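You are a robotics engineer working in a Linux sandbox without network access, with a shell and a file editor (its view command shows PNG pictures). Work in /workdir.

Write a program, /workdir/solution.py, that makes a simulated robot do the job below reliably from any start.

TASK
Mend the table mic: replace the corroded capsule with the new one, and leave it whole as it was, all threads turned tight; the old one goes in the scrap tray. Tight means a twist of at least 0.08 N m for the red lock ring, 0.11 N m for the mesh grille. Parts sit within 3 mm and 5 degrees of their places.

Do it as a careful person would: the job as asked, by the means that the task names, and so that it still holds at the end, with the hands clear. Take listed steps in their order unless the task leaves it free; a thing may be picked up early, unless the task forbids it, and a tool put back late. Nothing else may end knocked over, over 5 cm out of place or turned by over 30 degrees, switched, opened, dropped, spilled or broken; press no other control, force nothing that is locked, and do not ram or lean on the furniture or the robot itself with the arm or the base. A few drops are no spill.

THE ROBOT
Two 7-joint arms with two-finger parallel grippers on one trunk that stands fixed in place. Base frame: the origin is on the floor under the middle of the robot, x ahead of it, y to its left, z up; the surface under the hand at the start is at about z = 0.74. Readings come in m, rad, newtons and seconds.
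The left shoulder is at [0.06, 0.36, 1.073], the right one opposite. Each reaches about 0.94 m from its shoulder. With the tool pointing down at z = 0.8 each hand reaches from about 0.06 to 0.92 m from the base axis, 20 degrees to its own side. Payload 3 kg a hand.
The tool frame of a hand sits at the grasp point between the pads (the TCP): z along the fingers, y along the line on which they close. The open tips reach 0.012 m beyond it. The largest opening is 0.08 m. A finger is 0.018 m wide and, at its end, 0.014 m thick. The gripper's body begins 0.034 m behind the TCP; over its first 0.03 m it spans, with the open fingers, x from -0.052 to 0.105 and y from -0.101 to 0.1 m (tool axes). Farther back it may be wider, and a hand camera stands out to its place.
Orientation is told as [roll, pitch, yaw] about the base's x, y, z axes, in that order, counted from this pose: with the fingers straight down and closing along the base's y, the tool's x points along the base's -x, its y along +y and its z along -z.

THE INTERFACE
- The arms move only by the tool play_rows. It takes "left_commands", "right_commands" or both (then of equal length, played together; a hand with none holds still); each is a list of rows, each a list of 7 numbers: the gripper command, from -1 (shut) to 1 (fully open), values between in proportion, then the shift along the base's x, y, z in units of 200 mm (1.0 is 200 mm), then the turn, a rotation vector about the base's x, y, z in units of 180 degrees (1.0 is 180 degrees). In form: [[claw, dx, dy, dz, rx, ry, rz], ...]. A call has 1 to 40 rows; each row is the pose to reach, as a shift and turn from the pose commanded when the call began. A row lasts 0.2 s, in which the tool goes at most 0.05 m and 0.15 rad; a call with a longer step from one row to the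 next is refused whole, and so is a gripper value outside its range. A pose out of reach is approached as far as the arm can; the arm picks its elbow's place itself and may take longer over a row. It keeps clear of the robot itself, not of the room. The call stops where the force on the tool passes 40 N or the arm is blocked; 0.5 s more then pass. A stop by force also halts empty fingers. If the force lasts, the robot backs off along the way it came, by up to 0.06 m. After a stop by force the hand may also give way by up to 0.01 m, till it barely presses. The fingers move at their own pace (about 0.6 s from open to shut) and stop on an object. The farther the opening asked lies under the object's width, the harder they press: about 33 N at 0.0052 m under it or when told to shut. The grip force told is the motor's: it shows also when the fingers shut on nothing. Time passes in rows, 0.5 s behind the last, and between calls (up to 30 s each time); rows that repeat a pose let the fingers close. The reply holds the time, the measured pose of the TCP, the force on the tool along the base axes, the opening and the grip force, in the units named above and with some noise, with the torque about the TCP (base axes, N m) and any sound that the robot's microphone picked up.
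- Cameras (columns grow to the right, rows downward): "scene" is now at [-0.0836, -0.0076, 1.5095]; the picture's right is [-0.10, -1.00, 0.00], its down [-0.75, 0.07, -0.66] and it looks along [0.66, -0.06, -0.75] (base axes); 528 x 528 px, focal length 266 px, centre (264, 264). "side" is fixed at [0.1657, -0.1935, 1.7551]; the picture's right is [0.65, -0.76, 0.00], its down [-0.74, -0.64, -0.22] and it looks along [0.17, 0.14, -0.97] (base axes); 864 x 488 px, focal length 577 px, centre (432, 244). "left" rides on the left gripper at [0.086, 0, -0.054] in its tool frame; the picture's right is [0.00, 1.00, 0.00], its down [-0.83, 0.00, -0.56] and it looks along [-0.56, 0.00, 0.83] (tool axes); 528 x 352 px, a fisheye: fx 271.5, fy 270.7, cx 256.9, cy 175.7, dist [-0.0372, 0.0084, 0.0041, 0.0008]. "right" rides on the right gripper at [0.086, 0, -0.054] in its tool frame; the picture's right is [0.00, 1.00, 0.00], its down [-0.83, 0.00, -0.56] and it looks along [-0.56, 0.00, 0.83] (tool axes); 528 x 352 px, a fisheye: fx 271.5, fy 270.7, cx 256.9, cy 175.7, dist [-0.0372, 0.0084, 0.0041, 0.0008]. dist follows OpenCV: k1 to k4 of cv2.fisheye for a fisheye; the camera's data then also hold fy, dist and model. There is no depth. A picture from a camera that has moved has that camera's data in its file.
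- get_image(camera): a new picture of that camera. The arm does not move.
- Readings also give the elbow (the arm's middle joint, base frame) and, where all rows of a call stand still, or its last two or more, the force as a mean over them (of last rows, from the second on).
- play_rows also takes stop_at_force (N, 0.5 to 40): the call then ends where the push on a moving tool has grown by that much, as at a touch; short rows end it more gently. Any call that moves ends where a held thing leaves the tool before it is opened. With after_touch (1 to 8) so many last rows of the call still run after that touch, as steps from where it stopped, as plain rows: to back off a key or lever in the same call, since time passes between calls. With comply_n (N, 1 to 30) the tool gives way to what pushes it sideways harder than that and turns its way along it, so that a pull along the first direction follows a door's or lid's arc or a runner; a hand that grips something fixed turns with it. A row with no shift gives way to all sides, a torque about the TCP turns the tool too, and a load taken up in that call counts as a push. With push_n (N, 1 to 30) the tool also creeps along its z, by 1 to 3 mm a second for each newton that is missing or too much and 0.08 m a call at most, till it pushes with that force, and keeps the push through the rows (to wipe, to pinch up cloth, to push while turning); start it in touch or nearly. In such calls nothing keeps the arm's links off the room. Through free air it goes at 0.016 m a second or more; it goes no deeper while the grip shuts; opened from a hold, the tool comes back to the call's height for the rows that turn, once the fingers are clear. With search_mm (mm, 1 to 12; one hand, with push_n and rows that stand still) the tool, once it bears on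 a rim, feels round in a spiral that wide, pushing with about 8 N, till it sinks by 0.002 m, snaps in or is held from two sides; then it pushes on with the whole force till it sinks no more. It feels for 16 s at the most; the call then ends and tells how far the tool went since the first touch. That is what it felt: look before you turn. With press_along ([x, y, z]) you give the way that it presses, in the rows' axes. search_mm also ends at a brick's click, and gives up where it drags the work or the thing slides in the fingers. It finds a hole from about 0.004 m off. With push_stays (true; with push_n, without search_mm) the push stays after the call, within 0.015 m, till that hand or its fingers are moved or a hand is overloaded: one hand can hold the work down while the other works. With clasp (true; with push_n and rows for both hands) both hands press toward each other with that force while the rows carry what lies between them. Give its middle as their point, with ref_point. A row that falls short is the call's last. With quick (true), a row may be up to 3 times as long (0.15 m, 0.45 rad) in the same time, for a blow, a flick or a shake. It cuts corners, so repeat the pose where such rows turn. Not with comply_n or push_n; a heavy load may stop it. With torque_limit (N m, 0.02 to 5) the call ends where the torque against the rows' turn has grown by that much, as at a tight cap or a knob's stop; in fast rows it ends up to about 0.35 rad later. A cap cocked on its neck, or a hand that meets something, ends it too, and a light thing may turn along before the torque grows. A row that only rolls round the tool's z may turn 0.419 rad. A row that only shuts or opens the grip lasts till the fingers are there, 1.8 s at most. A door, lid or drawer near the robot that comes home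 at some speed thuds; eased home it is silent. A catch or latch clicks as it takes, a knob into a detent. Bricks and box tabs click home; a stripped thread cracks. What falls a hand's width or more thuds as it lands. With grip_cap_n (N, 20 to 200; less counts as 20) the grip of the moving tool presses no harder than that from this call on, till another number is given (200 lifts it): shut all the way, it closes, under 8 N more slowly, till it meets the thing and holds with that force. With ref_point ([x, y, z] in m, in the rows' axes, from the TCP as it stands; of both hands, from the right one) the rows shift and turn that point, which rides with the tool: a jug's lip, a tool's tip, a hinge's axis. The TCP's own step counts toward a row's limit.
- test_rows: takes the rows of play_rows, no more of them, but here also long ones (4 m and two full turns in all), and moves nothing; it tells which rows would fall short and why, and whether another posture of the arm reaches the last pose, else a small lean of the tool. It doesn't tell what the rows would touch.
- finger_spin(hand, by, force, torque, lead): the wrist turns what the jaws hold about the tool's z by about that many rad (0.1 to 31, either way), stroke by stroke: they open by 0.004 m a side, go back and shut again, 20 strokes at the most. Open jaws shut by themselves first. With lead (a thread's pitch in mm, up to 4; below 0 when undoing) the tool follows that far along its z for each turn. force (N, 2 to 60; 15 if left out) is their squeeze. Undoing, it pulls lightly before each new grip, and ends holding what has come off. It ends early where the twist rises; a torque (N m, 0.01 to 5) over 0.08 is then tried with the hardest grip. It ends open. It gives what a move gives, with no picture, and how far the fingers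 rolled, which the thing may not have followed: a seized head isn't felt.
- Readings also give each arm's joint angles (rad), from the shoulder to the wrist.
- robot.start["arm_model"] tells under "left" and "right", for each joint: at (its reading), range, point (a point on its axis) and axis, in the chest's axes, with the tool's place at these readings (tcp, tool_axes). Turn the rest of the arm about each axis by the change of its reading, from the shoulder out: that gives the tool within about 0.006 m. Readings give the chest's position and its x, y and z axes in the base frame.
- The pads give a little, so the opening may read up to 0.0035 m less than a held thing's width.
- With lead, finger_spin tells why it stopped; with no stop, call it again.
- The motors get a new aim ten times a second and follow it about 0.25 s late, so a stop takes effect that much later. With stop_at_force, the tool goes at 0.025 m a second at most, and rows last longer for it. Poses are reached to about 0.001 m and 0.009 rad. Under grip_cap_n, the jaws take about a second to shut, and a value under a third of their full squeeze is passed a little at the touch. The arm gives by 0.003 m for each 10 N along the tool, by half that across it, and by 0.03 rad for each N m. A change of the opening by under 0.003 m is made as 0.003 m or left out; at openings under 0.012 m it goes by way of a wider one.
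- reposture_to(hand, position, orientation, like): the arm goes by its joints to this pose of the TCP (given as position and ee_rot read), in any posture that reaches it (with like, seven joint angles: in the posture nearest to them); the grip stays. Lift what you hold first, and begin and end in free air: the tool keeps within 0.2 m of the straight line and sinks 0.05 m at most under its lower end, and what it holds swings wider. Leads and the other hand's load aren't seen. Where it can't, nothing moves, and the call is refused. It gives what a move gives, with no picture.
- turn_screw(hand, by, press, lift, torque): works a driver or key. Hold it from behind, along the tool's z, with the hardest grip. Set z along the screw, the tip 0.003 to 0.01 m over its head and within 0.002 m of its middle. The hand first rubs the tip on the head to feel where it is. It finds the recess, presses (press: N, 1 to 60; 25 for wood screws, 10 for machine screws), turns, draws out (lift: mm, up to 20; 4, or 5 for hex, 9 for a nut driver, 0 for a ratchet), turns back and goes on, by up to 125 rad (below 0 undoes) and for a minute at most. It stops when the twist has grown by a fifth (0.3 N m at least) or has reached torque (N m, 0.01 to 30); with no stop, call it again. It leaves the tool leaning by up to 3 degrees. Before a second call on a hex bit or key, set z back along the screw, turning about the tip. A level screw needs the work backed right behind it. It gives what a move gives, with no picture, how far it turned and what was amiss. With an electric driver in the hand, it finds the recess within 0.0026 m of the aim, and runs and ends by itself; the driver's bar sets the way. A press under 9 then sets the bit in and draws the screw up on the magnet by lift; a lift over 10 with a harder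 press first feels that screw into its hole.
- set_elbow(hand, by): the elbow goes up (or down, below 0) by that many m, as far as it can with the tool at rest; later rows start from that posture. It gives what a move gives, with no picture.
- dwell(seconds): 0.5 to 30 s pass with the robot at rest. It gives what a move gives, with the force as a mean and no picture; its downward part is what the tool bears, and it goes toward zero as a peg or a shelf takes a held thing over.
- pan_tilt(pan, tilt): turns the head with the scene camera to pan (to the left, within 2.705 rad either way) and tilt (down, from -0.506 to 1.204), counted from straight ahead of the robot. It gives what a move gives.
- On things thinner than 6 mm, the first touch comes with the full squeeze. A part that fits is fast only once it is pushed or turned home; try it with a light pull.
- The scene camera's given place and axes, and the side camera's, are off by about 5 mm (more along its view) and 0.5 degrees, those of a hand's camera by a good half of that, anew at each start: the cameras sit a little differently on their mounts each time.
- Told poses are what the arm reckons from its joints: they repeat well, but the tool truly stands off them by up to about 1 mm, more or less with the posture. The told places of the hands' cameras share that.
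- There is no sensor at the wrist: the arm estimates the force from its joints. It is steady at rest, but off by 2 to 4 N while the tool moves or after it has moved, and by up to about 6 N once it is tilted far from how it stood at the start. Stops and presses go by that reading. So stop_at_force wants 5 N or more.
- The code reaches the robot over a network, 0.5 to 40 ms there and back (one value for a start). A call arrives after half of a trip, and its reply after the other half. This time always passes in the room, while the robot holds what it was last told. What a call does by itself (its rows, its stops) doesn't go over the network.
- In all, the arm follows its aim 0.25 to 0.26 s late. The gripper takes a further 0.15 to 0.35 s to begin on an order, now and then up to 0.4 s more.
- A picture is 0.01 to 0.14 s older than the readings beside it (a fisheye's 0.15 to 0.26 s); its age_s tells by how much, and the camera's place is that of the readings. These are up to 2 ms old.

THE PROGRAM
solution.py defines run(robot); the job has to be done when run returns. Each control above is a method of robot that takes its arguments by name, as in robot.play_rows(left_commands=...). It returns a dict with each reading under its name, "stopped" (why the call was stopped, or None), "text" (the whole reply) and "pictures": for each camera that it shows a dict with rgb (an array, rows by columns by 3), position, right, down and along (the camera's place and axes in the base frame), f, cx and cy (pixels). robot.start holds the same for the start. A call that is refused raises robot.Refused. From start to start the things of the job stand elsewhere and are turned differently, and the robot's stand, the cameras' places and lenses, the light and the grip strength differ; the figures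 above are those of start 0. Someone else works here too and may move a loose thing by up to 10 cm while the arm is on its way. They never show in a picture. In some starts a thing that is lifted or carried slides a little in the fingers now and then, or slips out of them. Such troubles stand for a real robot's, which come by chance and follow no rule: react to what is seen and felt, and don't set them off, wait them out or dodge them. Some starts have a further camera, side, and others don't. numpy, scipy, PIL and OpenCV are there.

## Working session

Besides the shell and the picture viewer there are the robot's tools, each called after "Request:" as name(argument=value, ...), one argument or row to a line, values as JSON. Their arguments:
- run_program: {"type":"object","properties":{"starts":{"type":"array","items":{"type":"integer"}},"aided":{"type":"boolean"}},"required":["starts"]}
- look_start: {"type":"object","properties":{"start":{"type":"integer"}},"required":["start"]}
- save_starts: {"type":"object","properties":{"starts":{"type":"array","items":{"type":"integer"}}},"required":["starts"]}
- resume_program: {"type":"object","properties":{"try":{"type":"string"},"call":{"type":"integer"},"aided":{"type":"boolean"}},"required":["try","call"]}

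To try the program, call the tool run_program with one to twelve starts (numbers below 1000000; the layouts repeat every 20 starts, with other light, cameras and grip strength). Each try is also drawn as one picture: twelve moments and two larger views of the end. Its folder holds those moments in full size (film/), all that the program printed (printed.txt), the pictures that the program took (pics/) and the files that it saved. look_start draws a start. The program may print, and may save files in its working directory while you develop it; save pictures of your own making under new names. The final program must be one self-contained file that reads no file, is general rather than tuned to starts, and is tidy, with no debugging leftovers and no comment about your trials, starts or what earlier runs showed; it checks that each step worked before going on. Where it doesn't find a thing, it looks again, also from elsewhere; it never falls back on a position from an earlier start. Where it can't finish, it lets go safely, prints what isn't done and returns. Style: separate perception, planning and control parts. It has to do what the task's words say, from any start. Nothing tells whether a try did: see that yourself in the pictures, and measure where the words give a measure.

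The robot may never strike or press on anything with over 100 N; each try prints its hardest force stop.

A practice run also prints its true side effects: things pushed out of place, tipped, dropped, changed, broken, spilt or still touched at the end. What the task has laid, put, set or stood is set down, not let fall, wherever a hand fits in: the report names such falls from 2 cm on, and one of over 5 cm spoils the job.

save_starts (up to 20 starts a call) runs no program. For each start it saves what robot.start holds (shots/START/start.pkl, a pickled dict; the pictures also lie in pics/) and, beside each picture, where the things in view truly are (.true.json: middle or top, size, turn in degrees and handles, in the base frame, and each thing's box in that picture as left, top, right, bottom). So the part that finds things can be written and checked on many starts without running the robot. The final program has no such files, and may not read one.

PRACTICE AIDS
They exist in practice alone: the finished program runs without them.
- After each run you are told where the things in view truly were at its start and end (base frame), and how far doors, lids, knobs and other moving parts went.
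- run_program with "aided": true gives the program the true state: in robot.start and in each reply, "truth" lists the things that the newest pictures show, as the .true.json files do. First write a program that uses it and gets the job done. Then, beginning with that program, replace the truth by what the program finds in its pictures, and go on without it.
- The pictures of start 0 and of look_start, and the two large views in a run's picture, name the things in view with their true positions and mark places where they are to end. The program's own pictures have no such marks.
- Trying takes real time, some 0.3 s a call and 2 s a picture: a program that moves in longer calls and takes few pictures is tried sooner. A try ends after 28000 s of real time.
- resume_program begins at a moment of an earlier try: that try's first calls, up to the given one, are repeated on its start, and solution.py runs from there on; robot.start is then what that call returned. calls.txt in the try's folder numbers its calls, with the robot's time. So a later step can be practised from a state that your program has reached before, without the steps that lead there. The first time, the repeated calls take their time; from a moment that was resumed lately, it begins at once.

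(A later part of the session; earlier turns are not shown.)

View /workdir/pics/m.png

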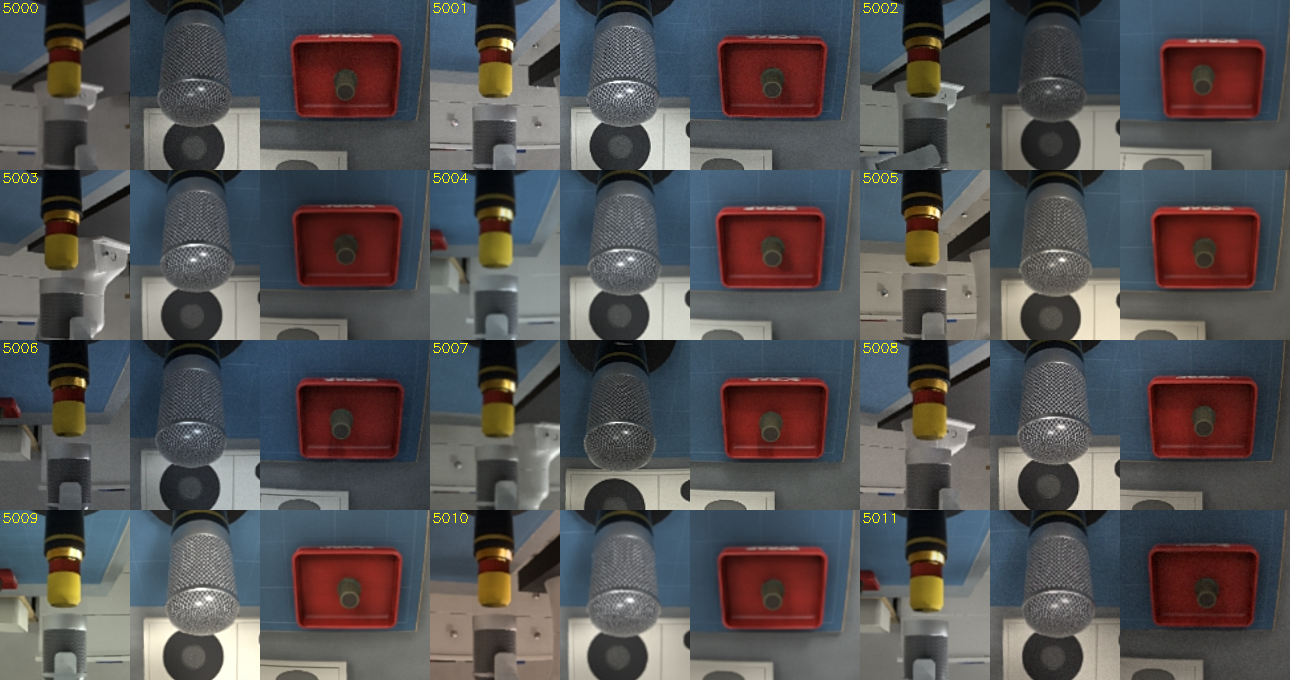

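Request:
run_program(
  starts=[5012,5013,5014,5015,5016,5017,5018,5019,5020,5021,5022,5023],
)

```text
start 5012: the program ran to its end; ended at 653 s after 386 calls; force stops 0; side effects: none; picture: runs/052_start5012/film.png
truly, at the start (base frame, m): new capsule middle [0.555, -0.191, 0.76], turned 144.0 degrees; mesh grille middle [0.47, -0.045, 0.868], turned -90.0 degrees; scrap tray top [0.625, 0.285, 0.753], turned -90.0 degrees; table mic middle [0.47, -0.045, 0.8], turned -90.0 degrees; scrap tray middle [0.625, 0.285, 0.76], turned -90.0 degrees; blue project board middle [0.53, 0.075, 0.75], turned -90.0 degrees; microphone leaflet middle [0.825, 0.075, 0.873], turned -90.0 degrees
truly, at the end (base frame, m): new capsule middle [0.472, -0.047, 0.86], turned -34.0 degrees; mesh grille middle [0.472, -0.047, 0.868], turned -44.0 degrees; corroded capsule middle [0.621, 0.273, 0.771], turned -81.0 degrees; scrap tray top [0.625, 0.285, 0.753], turned -90.0 degrees
The ring is tight at 0.44 N m.
The grille is tight at 0.49 N m.
The mic is mended.

start 5013: the program ran to its end; ended at 724 s after 434 calls; force stops 0; side effects: none; picture: runs/052_start5013/film.png
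truly, at the start (base frame, m): new capsule middle [0.454, -0.144, 0.76], turned -109.0 degrees; mesh grille middle [0.32, 0.005, 0.868], turned -90.0 degrees; scrap tray top [0.475, 0.335, 0.753], turned -90.0 degrees; microphone leaflet middle [0.675, 0.125, 0.873], turned -90.0 degrees; scrap tray middle [0.475, 0.335, 0.76], turned -90.0 degrees
truly, at the end (base frame, m): new capsule middle [0.32, 0.005, 0.86], turned 56.0 degrees; mesh grille middle [0.32, 0.005, 0.868], turned -34.0 degrees; corroded capsule middle [0.473, 0.331, 0.771], turned -90.0 degrees; scrap tray top [0.475, 0.335, 0.753], turned -90.0 degrees; scrap tray middle [0.475, 0.335, 0.76], turned -90.0 degrees; cooler power button middle [0.589, -0.613, 0.76], slid to -0.0 (shut 0.0, open 0.001); cooler speed button middle [0.618, -0.582, 0.76], slid to -0.0 (shut 0.0, open 0.001); cooler cool button middle [0.648, -0.55, 0.76], slid to -0.0 (shut 0.0, open 0.001); cooler swing button middle [0.677, -0.519, 0.76], slid to -0.0 (shut 0.0, open 0.001); teal band t-shirt middle [0.628, 0.719, 0.776], its own corners (two of the hem, then the upper outer ends) [[0.623, 0.798, 0.745], [0.631, 0.726, 0.745], [0.529, 0.669, 0.745], [0.704, 0.773, 0.745]], the middle of its top edge [0.605, 0.635, 0.749], 21% lying open; shirt basket middle [0.618, 0.722, 0.785], turned 180.0 degrees
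truly, parts that move: cooler power button slides from 0 (shut) to 1 (open) mm: -0 at the start, -0 to -0 on the way, -0 at the end; cooler speed button slides from 0 (shut) to 1 (open) mm: -0 at the start, -0 to -0 on the way, -0 at the end; cooler cool button slides from 0 (shut) to 1 (open) mm: -0 at the start, -0 to -0 on the way, -0 at the end; cooler swing button slides from 0 (shut) to 1 (open) mm: -0 at the start, -0 to -0 on the way, -0 at the end; seventh cooler louvre turns from 0 (shut) to 35 (open) degrees: 0 at the start, 0 to 0 on the way, 0 at the end; sixth cooler louvre turns from 0 (shut) to 35 (open) degrees: 0 at the start, 0 to 0 on the way, 0 at the end
The ring is tight at 0.36 N m.
The grille is tight at 0.37 N m.
The mic is mended.

start 5014: the program ran to its end; ended at 699 s after 395 calls; force stops 0; side effects: none; picture: runs/052_start5014/film.png
truly, at the start (base frame, m): new capsule middle [0.495, -0.368, 0.751], turned -154.0 degrees; mesh grille middle [0.32, -0.145, 0.868], turned -90.0 degrees; scrap tray top [0.475, 0.185, 0.753], turned -90.0 degrees; blue project board middle [0.38, -0.025, 0.75], turned -90.0 degrees; table mic middle [0.32, -0.145, 0.8], turned -90.0 degrees; scrap tray middle [0.475, 0.185, 0.76], turned -90.0 degrees
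truly, at the end (base frame, m): new capsule middle [0.318, -0.141, 0.86], turned -20.0 degrees; mesh grille middle [0.318, -0.141, 0.868], turned -26.0 degrees; corroded capsule middle [0.471, 0.186, 0.771], turned -76.0 degrees; scrap tray top [0.475, 0.185, 0.753], turned -90.0 degrees; teal band t-shirt middle [0.627, 0.569, 0.776], its own corners (two of the hem, then the upper outer ends) [[0.623, 0.648, 0.745], [0.631, 0.576, 0.745], [0.529, 0.52, 0.745], [0.704, 0.624, 0.745]], the middle of its top edge [0.604, 0.485, 0.749], 21% lying open; shirt basket middle [0.618, 0.572, 0.785], turned 180.0 degrees; cooler cool button middle [0.648, -0.7, 0.76], slid to -0.0 (shut 0.0, open 0.001); cooler speed button middle [0.618, -0.731, 0.76], slid to -0.0 (shut 0.0, open 0.001); cooler swing button middle [0.677, -0.669, 0.76], slid to -0.0 (shut 0.0, open 0.001)
truly, parts that move: cooler cool button slides from 0 (shut) to 1 (open) mm: -0 at the start, -0 to -0 on the way, -0 at the end; cooler speed button slides from 0 (shut) to 1 (open) mm: -0 at the start, -0 to -0 on the way, -0 at the end; cooler swing button slides from 0 (shut) to 1 (open) mm: -0 at the start, -0 to -0 on the way, -0 at the end; cooler power button slides from 0 (shut) to 1 (open) mm: -0 at the start, -0 to -0 on the way, -0 at the end; seventh cooler louvre turns from 0 (shut) to 35 (open) degrees: 0 at the start, 0 to 0 on the way, 0 at the end; sixth cooler louvre turns from 0 (shut) to 35 (open) degrees: 0 at the start, 0 to 0 on the way, 0 at the end; fifth cooler louvre turns from 0 (shut) to 35 (open) degrees: 0 at the start, 0 to 0 on the way, 0 at the end; fourth cooler louvre turns from 0 (shut) to 35 (open) degrees: 0 at the start, 0 to 0 on the way, 0 at the end
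The ring is tight at 0.46 N m.
The grille is tight at 0.34 N m.
The mic is mended.

start 5015: the program ran to its end; ended at 686 s after 406 calls; force stops 0; side effects: none; picture: runs/052_start5015/film.png
truly, at the start (base frame, m): new capsule middle [0.482, -0.12, 0.76], turned 161.0 degrees; mesh grille middle [0.32, -0.045, 0.868], turned -90.0 degrees; scrap tray top [0.475, 0.285, 0.753], turned -90.0 degrees; microphone leaflet middle [0.675, 0.075, 0.873], turned -90.0 degrees; scrap tray middle [0.475, 0.285, 0.76], turned -90.0 degrees; blue project board middle [0.38, 0.075, 0.75], turned -90.0 degrees; cooler swing button middle [0.677, -0.569, 0.76], slid to -0.0 (shut 0.0, open 0.001)
truly, at the end (base frame, m): new capsule middle [0.32, -0.04, 0.86], turned 32.0 degrees; mesh grille middle [0.32, -0.04, 0.868], turned -19.0 degrees; corroded capsule middle [0.473, 0.282, 0.771], turned -86.0 degrees; scrap tray top [0.475, 0.285, 0.753], turned -90.0 degrees; cooler power button middle [0.589, -0.663, 0.76], slid to -0.0 (shut 0.0, open 0.001); cooler speed button middle [0.618, -0.632, 0.76], slid to -0.0 (shut 0.0, open 0.001); teal band t-shirt middle [0.628, 0.669, 0.776], its own corners (two of the hem, then the upper outer ends) [[0.623, 0.748, 0.745], [0.631, 0.676, 0.745], [0.529, 0.619, 0.745], [0.704, 0.723, 0.745]], the middle of its top edge [0.605, 0.585, 0.749], 21% lying open; scrap tray middle [0.475, 0.285, 0.76], turned -90.0 degrees; cooler cool button middle [0.648, -0.6, 0.76], slid to -0.0 (shut 0.0, open 0.001); shirt basket middle [0.618, 0.672, 0.785], turned 180.0 degrees; cooler swing button middle [0.677, -0.569, 0.76], slid to -0.0 (shut 0.0, open 0.001)
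truly, parts that move: cooler swing button slides from 0 (shut) to 1 (open) mm: -0 at the start, -0 to -0 on the way, -0 at the end; cooler power button slides from 0 (shut) to 1 (open) mm: -0 at the start, -0 to -0 on the way, -0 at the end; cooler speed button slides from 0 (shut) to 1 (open) mm: -0 at the start, -0 to -0 on the way, -0 at the end; cooler cool button slides from 0 (shut) to 1 (open) mm: -0 at the start, -0 to -0 on the way, -0 at the end
The ring is tight at 0.36 N m.
The grille is tight at 0.53 N m.
The mic is mended.

start 5016: the program ran to its end; ended at 809 s after 461 calls; force stops 0; side effects: none; picture: runs/052_start5016/film.png
truly, at the start (base frame, m): new capsule middle [0.476, -0.202, 0.76], turned 177.0 degrees; mesh grille middle [0.37, -0.095, 0.868], turned -90.0 degrees; scrap tray top [0.525, 0.235, 0.753], turned -90.0 degrees; microphone leaflet middle [0.725, 0.025, 0.873], turned -90.0 degrees; blue project board middle [0.43, 0.025, 0.75], turned -90.0 degrees; scrap tray middle [0.525, 0.235, 0.76], turned -90.0 degrees; table mic middle [0.37, -0.095, 0.8], turned -90.0 degrees
truly, at the end (base frame, m): new capsule middle [0.371, -0.098, 0.86], turned -73.0 degrees; mesh grille middle [0.371, -0.098, 0.868], turned -36.0 degrees; corroded capsule middle [0.526, 0.232, 0.771], turned -89.0 degrees; scrap tray top [0.525, 0.235, 0.753], turned -90.0 degrees; teal band t-shirt middle [0.677, 0.619, 0.776], its own corners (two of the hem, then the upper outer ends) [[0.673, 0.698, 0.745], [0.681, 0.626, 0.745], [0.579, 0.57, 0.745], [0.754, 0.674, 0.745]], the middle of its top edge [0.654, 0.535, 0.749], 21% lying open; shirt basket middle [0.668, 0.622, 0.785], turned 180.0 degrees;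 scrap tray middle [0.525, 0.235, 0.76], turned -90.0 degrees; cooler power button middle [0.639, -0.713, 0.76], slid to -0.0 (shut 0.0, open 0.001); cooler speed button middle [0.668, -0.681, 0.76], slid to -0.0 (shut 0.0, open 0.001)
truly, parts that move: cooler power button slides from 0 (shut) to 1 (open) mm: -0 at the start, -0 to -0 on the way, -0 at the end; cooler speed button slides from 0 (shut) to 1 (open) mm: -0 at the start, -0 to -0 on the way, -0 at the end
Setback: the new capsule had to be moved for a better grip
Setback: no pose for the next step is within reach
The ring is tight at 0.49 N m.
The grille is tight at 0.50 N m.
The mic is mended.

start 5017: the program ran to its end; ended at 844 s after 487 calls; force stops 0; side effects: none; picture: runs/052_start5017/film.png
truly, at the start (base frame, m): new capsule middle [0.534, -0.183, 0.76], turned -90.0 degrees; mesh grille middle [0.37, -0.095, 0.868], turned -90.0 degrees; scrap tray top [0.525, 0.235, 0.753], turned -90.0 degrees; table mic middle [0.37, -0.095, 0.8], turned -90.0 degrees; microphone leaflet middle [0.725, 0.025, 0.873], turned -90.0 degrees; scrap tray middle [0.525, 0.235, 0.76], turned -90.0 degrees; blue project board middle [0.43, 0.025, 0.75], turned -90.0 degrees
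truly, at the end (base frame, m): new capsule middle [0.371, -0.097, 0.86], turned 33.0 degrees; mesh grille middle [0.371, -0.098, 0.868], turned 56.0 degrees; corroded capsule middle [0.529, 0.232, 0.771], turned -90.0 degrees; scrap tray top [0.525, 0.235, 0.753], turned -90.0 degrees; teal band t-shirt middle [0.677, 0.619, 0.776], its own corners (two of the hem, then the upper outer ends) [[0.673, 0.698, 0.745], [0.681, 0.626, 0.745], [0.579, 0.57, 0.745], [0.754, 0.674, 0.745]], the middle of its top edge [0.654, 0.535, 0.749], 21% lying open; shirt basket middle [0.668, 0.622, 0.785], turned 180.0 degrees; cooler power button middle [0.639, -0.713, 0.76], slid to -0.0 (shut 0.0, open 0.001); scrap tray middle [0.525, 0.235, 0.76], turned -90.0 degrees; cooler speed button middle [0.668, -0.681, 0.76], slid to -0.0 (shut 0.0, open 0.001)
truly, parts that move: cooler power button slides from 0 (shut) to 1 (open) mm: -0 at the start, -0 to -0 on the way, -0 at the end; cooler speed button slides from 0 (shut) to 1 (open) mm: -0 at the start, -0 to -0 on the way, -0 at the end
Setback: the new capsule had to be moved for a better grip
The ring is tight at 0.44 N m.
Setback: the grille slipped out of the fingers
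Setback: the grille slipped out of the fingers
The grille is tight at 0.49 N m.
The mic is mended.

start 5018: the program ran to its end; ended at 758 s after 426 calls; force stops 0; side effects: none; picture: runs/052_start5018/film.png
truly, at the start (base frame, m): new capsule middle [0.413, -0.186, 0.76], turned -12.0 degrees; mesh grille middle [0.32, -0.045, 0.868], turned -90.0 degrees; scrap tray top [0.475, 0.285, 0.753], turned -90.0 degrees; microphone leaflet middle [0.675, 0.075, 0.873], turned -90.0 degrees; scrap tray middle [0.475, 0.285, 0.76], turned -90.0 degrees; cooler swing button middle [0.677, -0.569, 0.76], slid to -0.0 (shut 0.0, open 0.001); cooler cool button middle [0.648, -0.6, 0.76], slid to -0.0 (shut 0.0, open 0.001); blue project board middle [0.38, 0.075, 0.75], turned -90.0 degrees
truly, at the end (base frame, m): new capsule middle [0.322, -0.042, 0.86], turned -41.0 degrees; mesh grille middle [0.322, -0.042, 0.868], turned -34.0 degrees; corroded capsule middle [0.475, 0.291, 0.771], turned -89.0 degrees; scrap tray top [0.476, 0.285, 0.753], turned -90.0 degrees; cooler power button middle [0.589, -0.663, 0.76], slid to -0.0 (shut 0.0, open 0.001); cooler speed button middle [0.618, -0.632, 0.76], slid to -0.0 (shut 0.0, open 0.001); teal band t-shirt middle [0.628, 0.669, 0.776], its own corners (two of the hem, then the upper outer ends) [[0.623, 0.748, 0.745], [0.631, 0.676, 0.745], [0.529, 0.619, 0.745], [0.704, 0.723, 0.745]], the middle of its top edge [0.605, 0.585, 0.749], 21% lying open; scrap tray middle [0.476, 0.285, 0.76], turned -90.0 degrees; shirt basket middle [0.618, 0.672, 0.785], turned 180.0 degrees; cooler cool button middle [0.648, -0.6, 0.76], slid to -0.0 (shut 0.0, open 0.001); cooler swing button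 middle [0.677, -0.569, 0.76], slid to -0.0 (shut 0.0, open 0.001)
truly, parts that move: cooler swing button slides from 0 (shut) to 1 (open) mm: -0 at the start, -0 to -0 on the way, -0 at the end; cooler cool button slides from 0 (shut) to 1 (open) mm: -0 at the start, -0 to -0 on the way, -0 at the end; cooler power button slides from 0 (shut) to 1 (open) mm: -0 at the start, -0 to -0 on the way, -0 at the end; cooler speed button slides from 0 (shut) to 1 (open) mm: -0 at the start, -0 to -0 on the way, -0 at the end; seventh cooler louvre turns from 0 (shut) to 35 (open) degrees: 0 at the start, 0 to 0 on the way, 0 at the end
The ring is tight at 0.45 N m.
The grille is tight at 0.37 N m.
The mic is mended.

start 5019: the program ran to its end; ended at 676 s after 396 calls; force stops 0; side effects: none; picture: runs/052_start5019/film.png
truly, at the start (base frame, m): new capsule middle [0.483, -0.136, 0.76], turned -142.0 degrees; mesh grille middle [0.37, 0.005, 0.868], turned -90.0 degrees; scrap tray top [0.525, 0.335, 0.753], turned -90.0 degrees; scrap tray middle [0.525, 0.335, 0.76], turned -90.0 degrees; blue project board middle [0.43, 0.125, 0.75], turned -90.0 degrees; microphone leaflet middle [0.725, 0.125, 0.873], turned -90.0 degrees; table mic middle [0.37, 0.005, 0.8], turned -90.0 degrees
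truly, at the end (base frame, m): new capsule middle [0.37, 0.008, 0.86], turned 27.0 degrees; mesh grille middle [0.37, 0.008, 0.868], turned -55.0 degrees; corroded capsule middle [0.521, 0.332, 0.771], turned -85.0 degrees; scrap tray top [0.525, 0.335, 0.753], turned -90.0 degrees; scrap tray middle [0.525, 0.335, 0.76], turned -90.0 degrees; cooler power button middle [0.639, -0.613, 0.76], slid to -0.0 (shut 0.0, open 0.001); cooler speed button middle [0.668, -0.582, 0.76], slid to -0.0 (shut 0.0, open 0.001); cooler cool button middle [0.698, -0.55, 0.76], slid to -0.0 (shut 0.0, open 0.001)
truly, parts that move: cooler power button slides from 0 (shut) to 1 (open) mm: -0 at the start, -0 to -0 on the way, -0 at the end; cooler speed button slides from 0 (shut) to 1 (open) mm: -0 at the start, -0 to -0 on the way, -0 at the end; cooler cool button slides from 0 (shut) to 1 (open) mm: -0 at the start, -0 to -0 on the way, -0 at the end; seventh cooler louvre turns from 0 (shut) to 35 (open) degrees: 0 at the start, 0 to 0 on the way, 0 at the end
The ring is tight at 0.33 N m.
The grille is tight at 0.52 N m.
The mic is mended.

start 5020: the program ran to its end; ended at 893 s after 505 calls; force stops 0; side effects: none; picture: runs/052_start5020/film.png
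truly, at the start (base frame, m): new capsule middle [0.346, -0.232, 0.76], turned 147.0 degrees; mesh grille middle [0.32, -0.145, 0.868], turned -90.0 degrees; scrap tray top [0.475, 0.185, 0.753], turned -90.0 degrees; blue project board middle [0.38, -0.025, 0.75], turned -90.0 degrees; table mic middle [0.32, -0.145, 0.8], turned -90.0 degrees; scrap tray middle [0.475, 0.185, 0.76], turned -90.0 degrees; microphone leaflet middle [0.675, -0.025, 0.873], turned -90.0 degrees
truly, at the end (base frame, m): new capsule middle [0.322, -0.144, 0.86], turned 100.0 degrees; mesh grille middle [0.322, -0.144, 0.868], turned -33.0 degrees; corroded capsule middle [0.478, 0.187, 0.771], turned -87.0 degrees; scrap tray top [0.475, 0.185, 0.753], turned -90.0 degrees; teal band t-shirt middle [0.627, 0.569, 0.776], its own corners (two of the hem, then the upper outer ends) [[0.623, 0.648, 0.745], [0.631, 0.576, 0.745], [0.529, 0.52, 0.745], [0.704, 0.624, 0.745]], the middle of its top edge [0.604, 0.485, 0.749], 21% lying open; shirt basket middle [0.618, 0.572, 0.785], turned 180.0 degrees; cooler cool button middle [0.648, -0.7, 0.76], slid to -0.0 (shut 0.0, open 0.001); cooler speed button middle [0.618, -0.731, 0.76], slid to -0.0 (shut 0.0, open 0.001)
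truly, parts that move: cooler cool button slides from 0 (shut) to 1 (open) mm: -0 at the start, -0 to -0 on the way, -0 at the end; cooler speed button slides from 0 (shut) to 1 (open) mm: -0 at the start, -0 to -0 on the way, -0 at the end; cooler swing button slides from 0 (shut) to 1 (open) mm: -0 at the start, -0 to -0 on the way, -0 at the end
Setback: no pose for the next step is within reach
Setback: the new capsule slipped out of the fingers
Setback: the new capsule had to be moved for a better grip
The ring is tight at 0.51 N m.
Setback: the grille is no longer as it was
The grille is tight at 0.51 N m.
The mic is mended.

start 5021: the program ran to its end; ended at 702 s after 413 calls; force stops 0; side effects: none; picture: runs/052_start5021/film.png
truly, at the start (base frame, m): new capsule middle [0.601, -0.247, 0.751], turned -68.0 degrees; mesh grille middle [0.42, -0.045, 0.868], turned -90.0 degrees; scrap tray top [0.575, 0.285, 0.753], turned -90.0 degrees; scrap tray middle [0.575, 0.285, 0.76], turned -90.0 degrees; microphone leaflet middle [0.775, 0.075, 0.873], turned -90.0 degrees; blue project board middle [0.48, 0.075, 0.75], turned -90.0 degrees; table mic middle [0.42, -0.045, 0.8], turned -90.0 degrees
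truly, at the end (base frame, m): new capsule middle [0.421, -0.047, 0.86], turned -50.0 degrees; mesh grille middle [0.421, -0.047, 0.868], turned 38.0 degrees; corroded capsule middle [0.571, 0.287, 0.771], turned -90.0 degrees; scrap tray top [0.575, 0.285, 0.753], turned -90.0 degrees; scrap tray middle [0.575, 0.285, 0.76], turned -90.0 degrees
truly, parts that move: cooler swing button slides from 0 (shut) to 1 (open) mm: -0 at the start, -0 to -0 on the way, -0 at the end; cooler cool button slides from 0 (shut) to 1 (open) mm: -0 at the start, -0 to -0 on the way, -0 at the end; cooler speed button slides from 0 (shut) to 1 (open) mm: -0 at the start, -0 to -0 on the way, -0 at the end; seventh cooler louvre turns from 0 (shut) to 35 (open) degrees: 0 at the start, 0 to 0 on the way, 0 at the end; sixth cooler louvre turns from 0 (shut) to 35 (open) degrees: 0 at the start, 0 to 0 on the way, 0 at the end; cooler power button slides from 0 (shut) to 1 (open) mm: -0 at the start, -0 to -0 on the way, -0 at the end; fifth cooler louvre turns from 0 (shut) to 35 (open) degrees: 0 at the start, 0 to 0 on the way, 0 at the end; fourth cooler louvre turns from 0 (shut) to 35 (open) degrees: 0 at the start, 0 to 0 on the way, 0 at the end
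Setback: the grille slipped out of the fingers
The ring is tight at 0.49 N m.
The grille is tight at 0.39 N m.
The mic is mended.

start 5022: the program ran to its end; ended at 758 s after 426 calls; force stops 0; side effects: none; picture: runs/052_start5022/film.png
truly, at the start (base frame, m): new capsule middle [0.414, -0.297, 0.76], turned 146.0 degrees; mesh grille middle [0.32, -0.145, 0.868], turned -90.0 degrees; scrap tray top [0.475, 0.185, 0.753], turned -90.0 degrees; table mic middle [0.32, -0.145, 0.8], turned -90.0 degrees; blue project board middle [0.38, -0.025, 0.75], turned -90.0 degrees; scrap tray middle [0.475, 0.185, 0.76], turned -90.0 degrees; microphone leaflet middle [0.675, -0.025, 0.873], turned -90.0 degrees
truly, at the end (base frame, m): new capsule middle [0.322, -0.145, 0.86], turned -54.0 degrees; mesh grille middle [0.322, -0.145, 0.868], turned -26.0 degrees; corroded capsule middle [0.479, 0.18, 0.771], turned -90.0 degrees; scrap tray top [0.475, 0.185, 0.753], turned -90.0 degrees; teal band t-shirt middle [0.628, 0.569, 0.776], its own corners (two of the hem, then the upper outer ends) [[0.623, 0.648, 0.745], [0.631, 0.576, 0.745], [0.529, 0.519, 0.745], [0.704, 0.623, 0.745]], the middle of its top edge [0.604, 0.485, 0.749], 21% lying open; shirt basket middle [0.618, 0.572, 0.785], turned 180.0 degrees; cooler cool button middle [0.648, -0.7, 0.76], slid to -0.0 (shut 0.0, open 0.001); cooler speed button middle [0.618, -0.732, 0.76], slid to -0.0 (shut 0.0, open 0.001); cooler swing button middle [0.677, -0.669, 0.76], slid to -0.0 (shut 0.0, open 0.001)
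truly, parts that move: cooler cool button slides from 0 (shut) to 1 (open) mm: -0 at the start, -0 to -0 on the way, -0 at the end; cooler speed button slides from 0 (shut) to 1 (open) mm: -0 at the start, -0 to -0 on the way, -0 at the end; cooler swing button slides from 0 (shut) to 1 (open) mm: -0 at the start, -0 to -0 on the way, -0 at the end; cooler power button slides from 0 (shut) to 1 (open) mm: -0 at the start, -0 to -0 on the way, -0 at the end; seventh cooler louvre turns from 0 (shut) to 35 (open) degrees: 0 at the start, 0 to 0 on the way, 0 at the end
Setback: the new capsule had to be moved for a better grip
The ring is tight at 0.41 N m.
The grille is tight at 0.58 N m.
The mic is mended.

start 5023: the program ran to its end; ended at 735 s after 415 calls; force stops 0; side effects: none; picture: runs/052_start5023/film.png
truly, at the start (base frame, m): new capsule middle [0.433, -0.1, 0.76], turned -59.0 degrees; mesh grille middle [0.32, 0.005, 0.868], turned -90.0 degrees; scrap tray top [0.475, 0.335, 0.753], turned -90.0 degrees; scrap tray middle [0.475, 0.335, 0.76], turned -90.0 degrees; microphone leaflet middle [0.675, 0.125, 0.873], turned -90.0 degrees; blue project board middle [0.38, 0.125, 0.75], turned -90.0 degrees; table mic middle [0.32, 0.005, 0.8], turned -90.0 degrees
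truly, at the end (base frame, m): new capsule middle [0.322, 0.005, 0.86], turned -57.0 degrees; mesh grille middle [0.322, 0.005, 0.868], turned -37.0 degrees; corroded capsule middle [0.481, 0.34, 0.771], turned -89.0 degrees; scrap tray top [0.475, 0.335, 0.753], turned -90.0 degrees; scrap tray middle [0.475, 0.335, 0.76], turned -90.0 degrees; cooler power button middle [0.589, -0.613, 0.76], slid to -0.0 (shut 0.0, open 0.001); cooler speed button middle [0.618, -0.582, 0.76], slid to -0.0 (shut 0.0, open 0.001); cooler cool button middle [0.648, -0.55, 0.76], slid to -0.0 (shut 0.0, open 0.001); cooler swing button middle [0.677, -0.519, 0.76], slid to -0.0 (shut 0.0, open 0.001); teal band t-shirt middle [0.628, 0.719, 0.776], its own corners (two of the hem, then the upper outer ends) [[0.623, 0.798, 0.745], [0.631, 0.726, 0.745], [0.529, 0.669, 0.745], [0.704, 0.773, 0.745]], the middle of its top edge [0.605, 0.635, 0.749], 21% lying open; shirt basket middle [0.618, 0.722, 0.785], turned 180.0 degrees
truly, parts that move: cooler speed button slides from 0 (shut) to 1 (open) mm: -0 at the start, -0 to -0 on the way, -0 at the end; cooler cool button slides from 0 (shut) to 1 (open) mm: -0 at the start, -0 to -0 on the way, -0 at the end; cooler swing button slides from 0 (shut) to 1 (open) mm: -0 at the start, -0 to -0 on the way, -0 at the end; cooler power button slides from 0 (shut) to 1 (open) mm: -0 at the start, -0 to -0 on the way, -0 at the end
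The ring is tight at 0.32 N m.
Setback: the grille slipped out of the fingers
The grille is tight at 0.69 N m.
The mic is mended.
```

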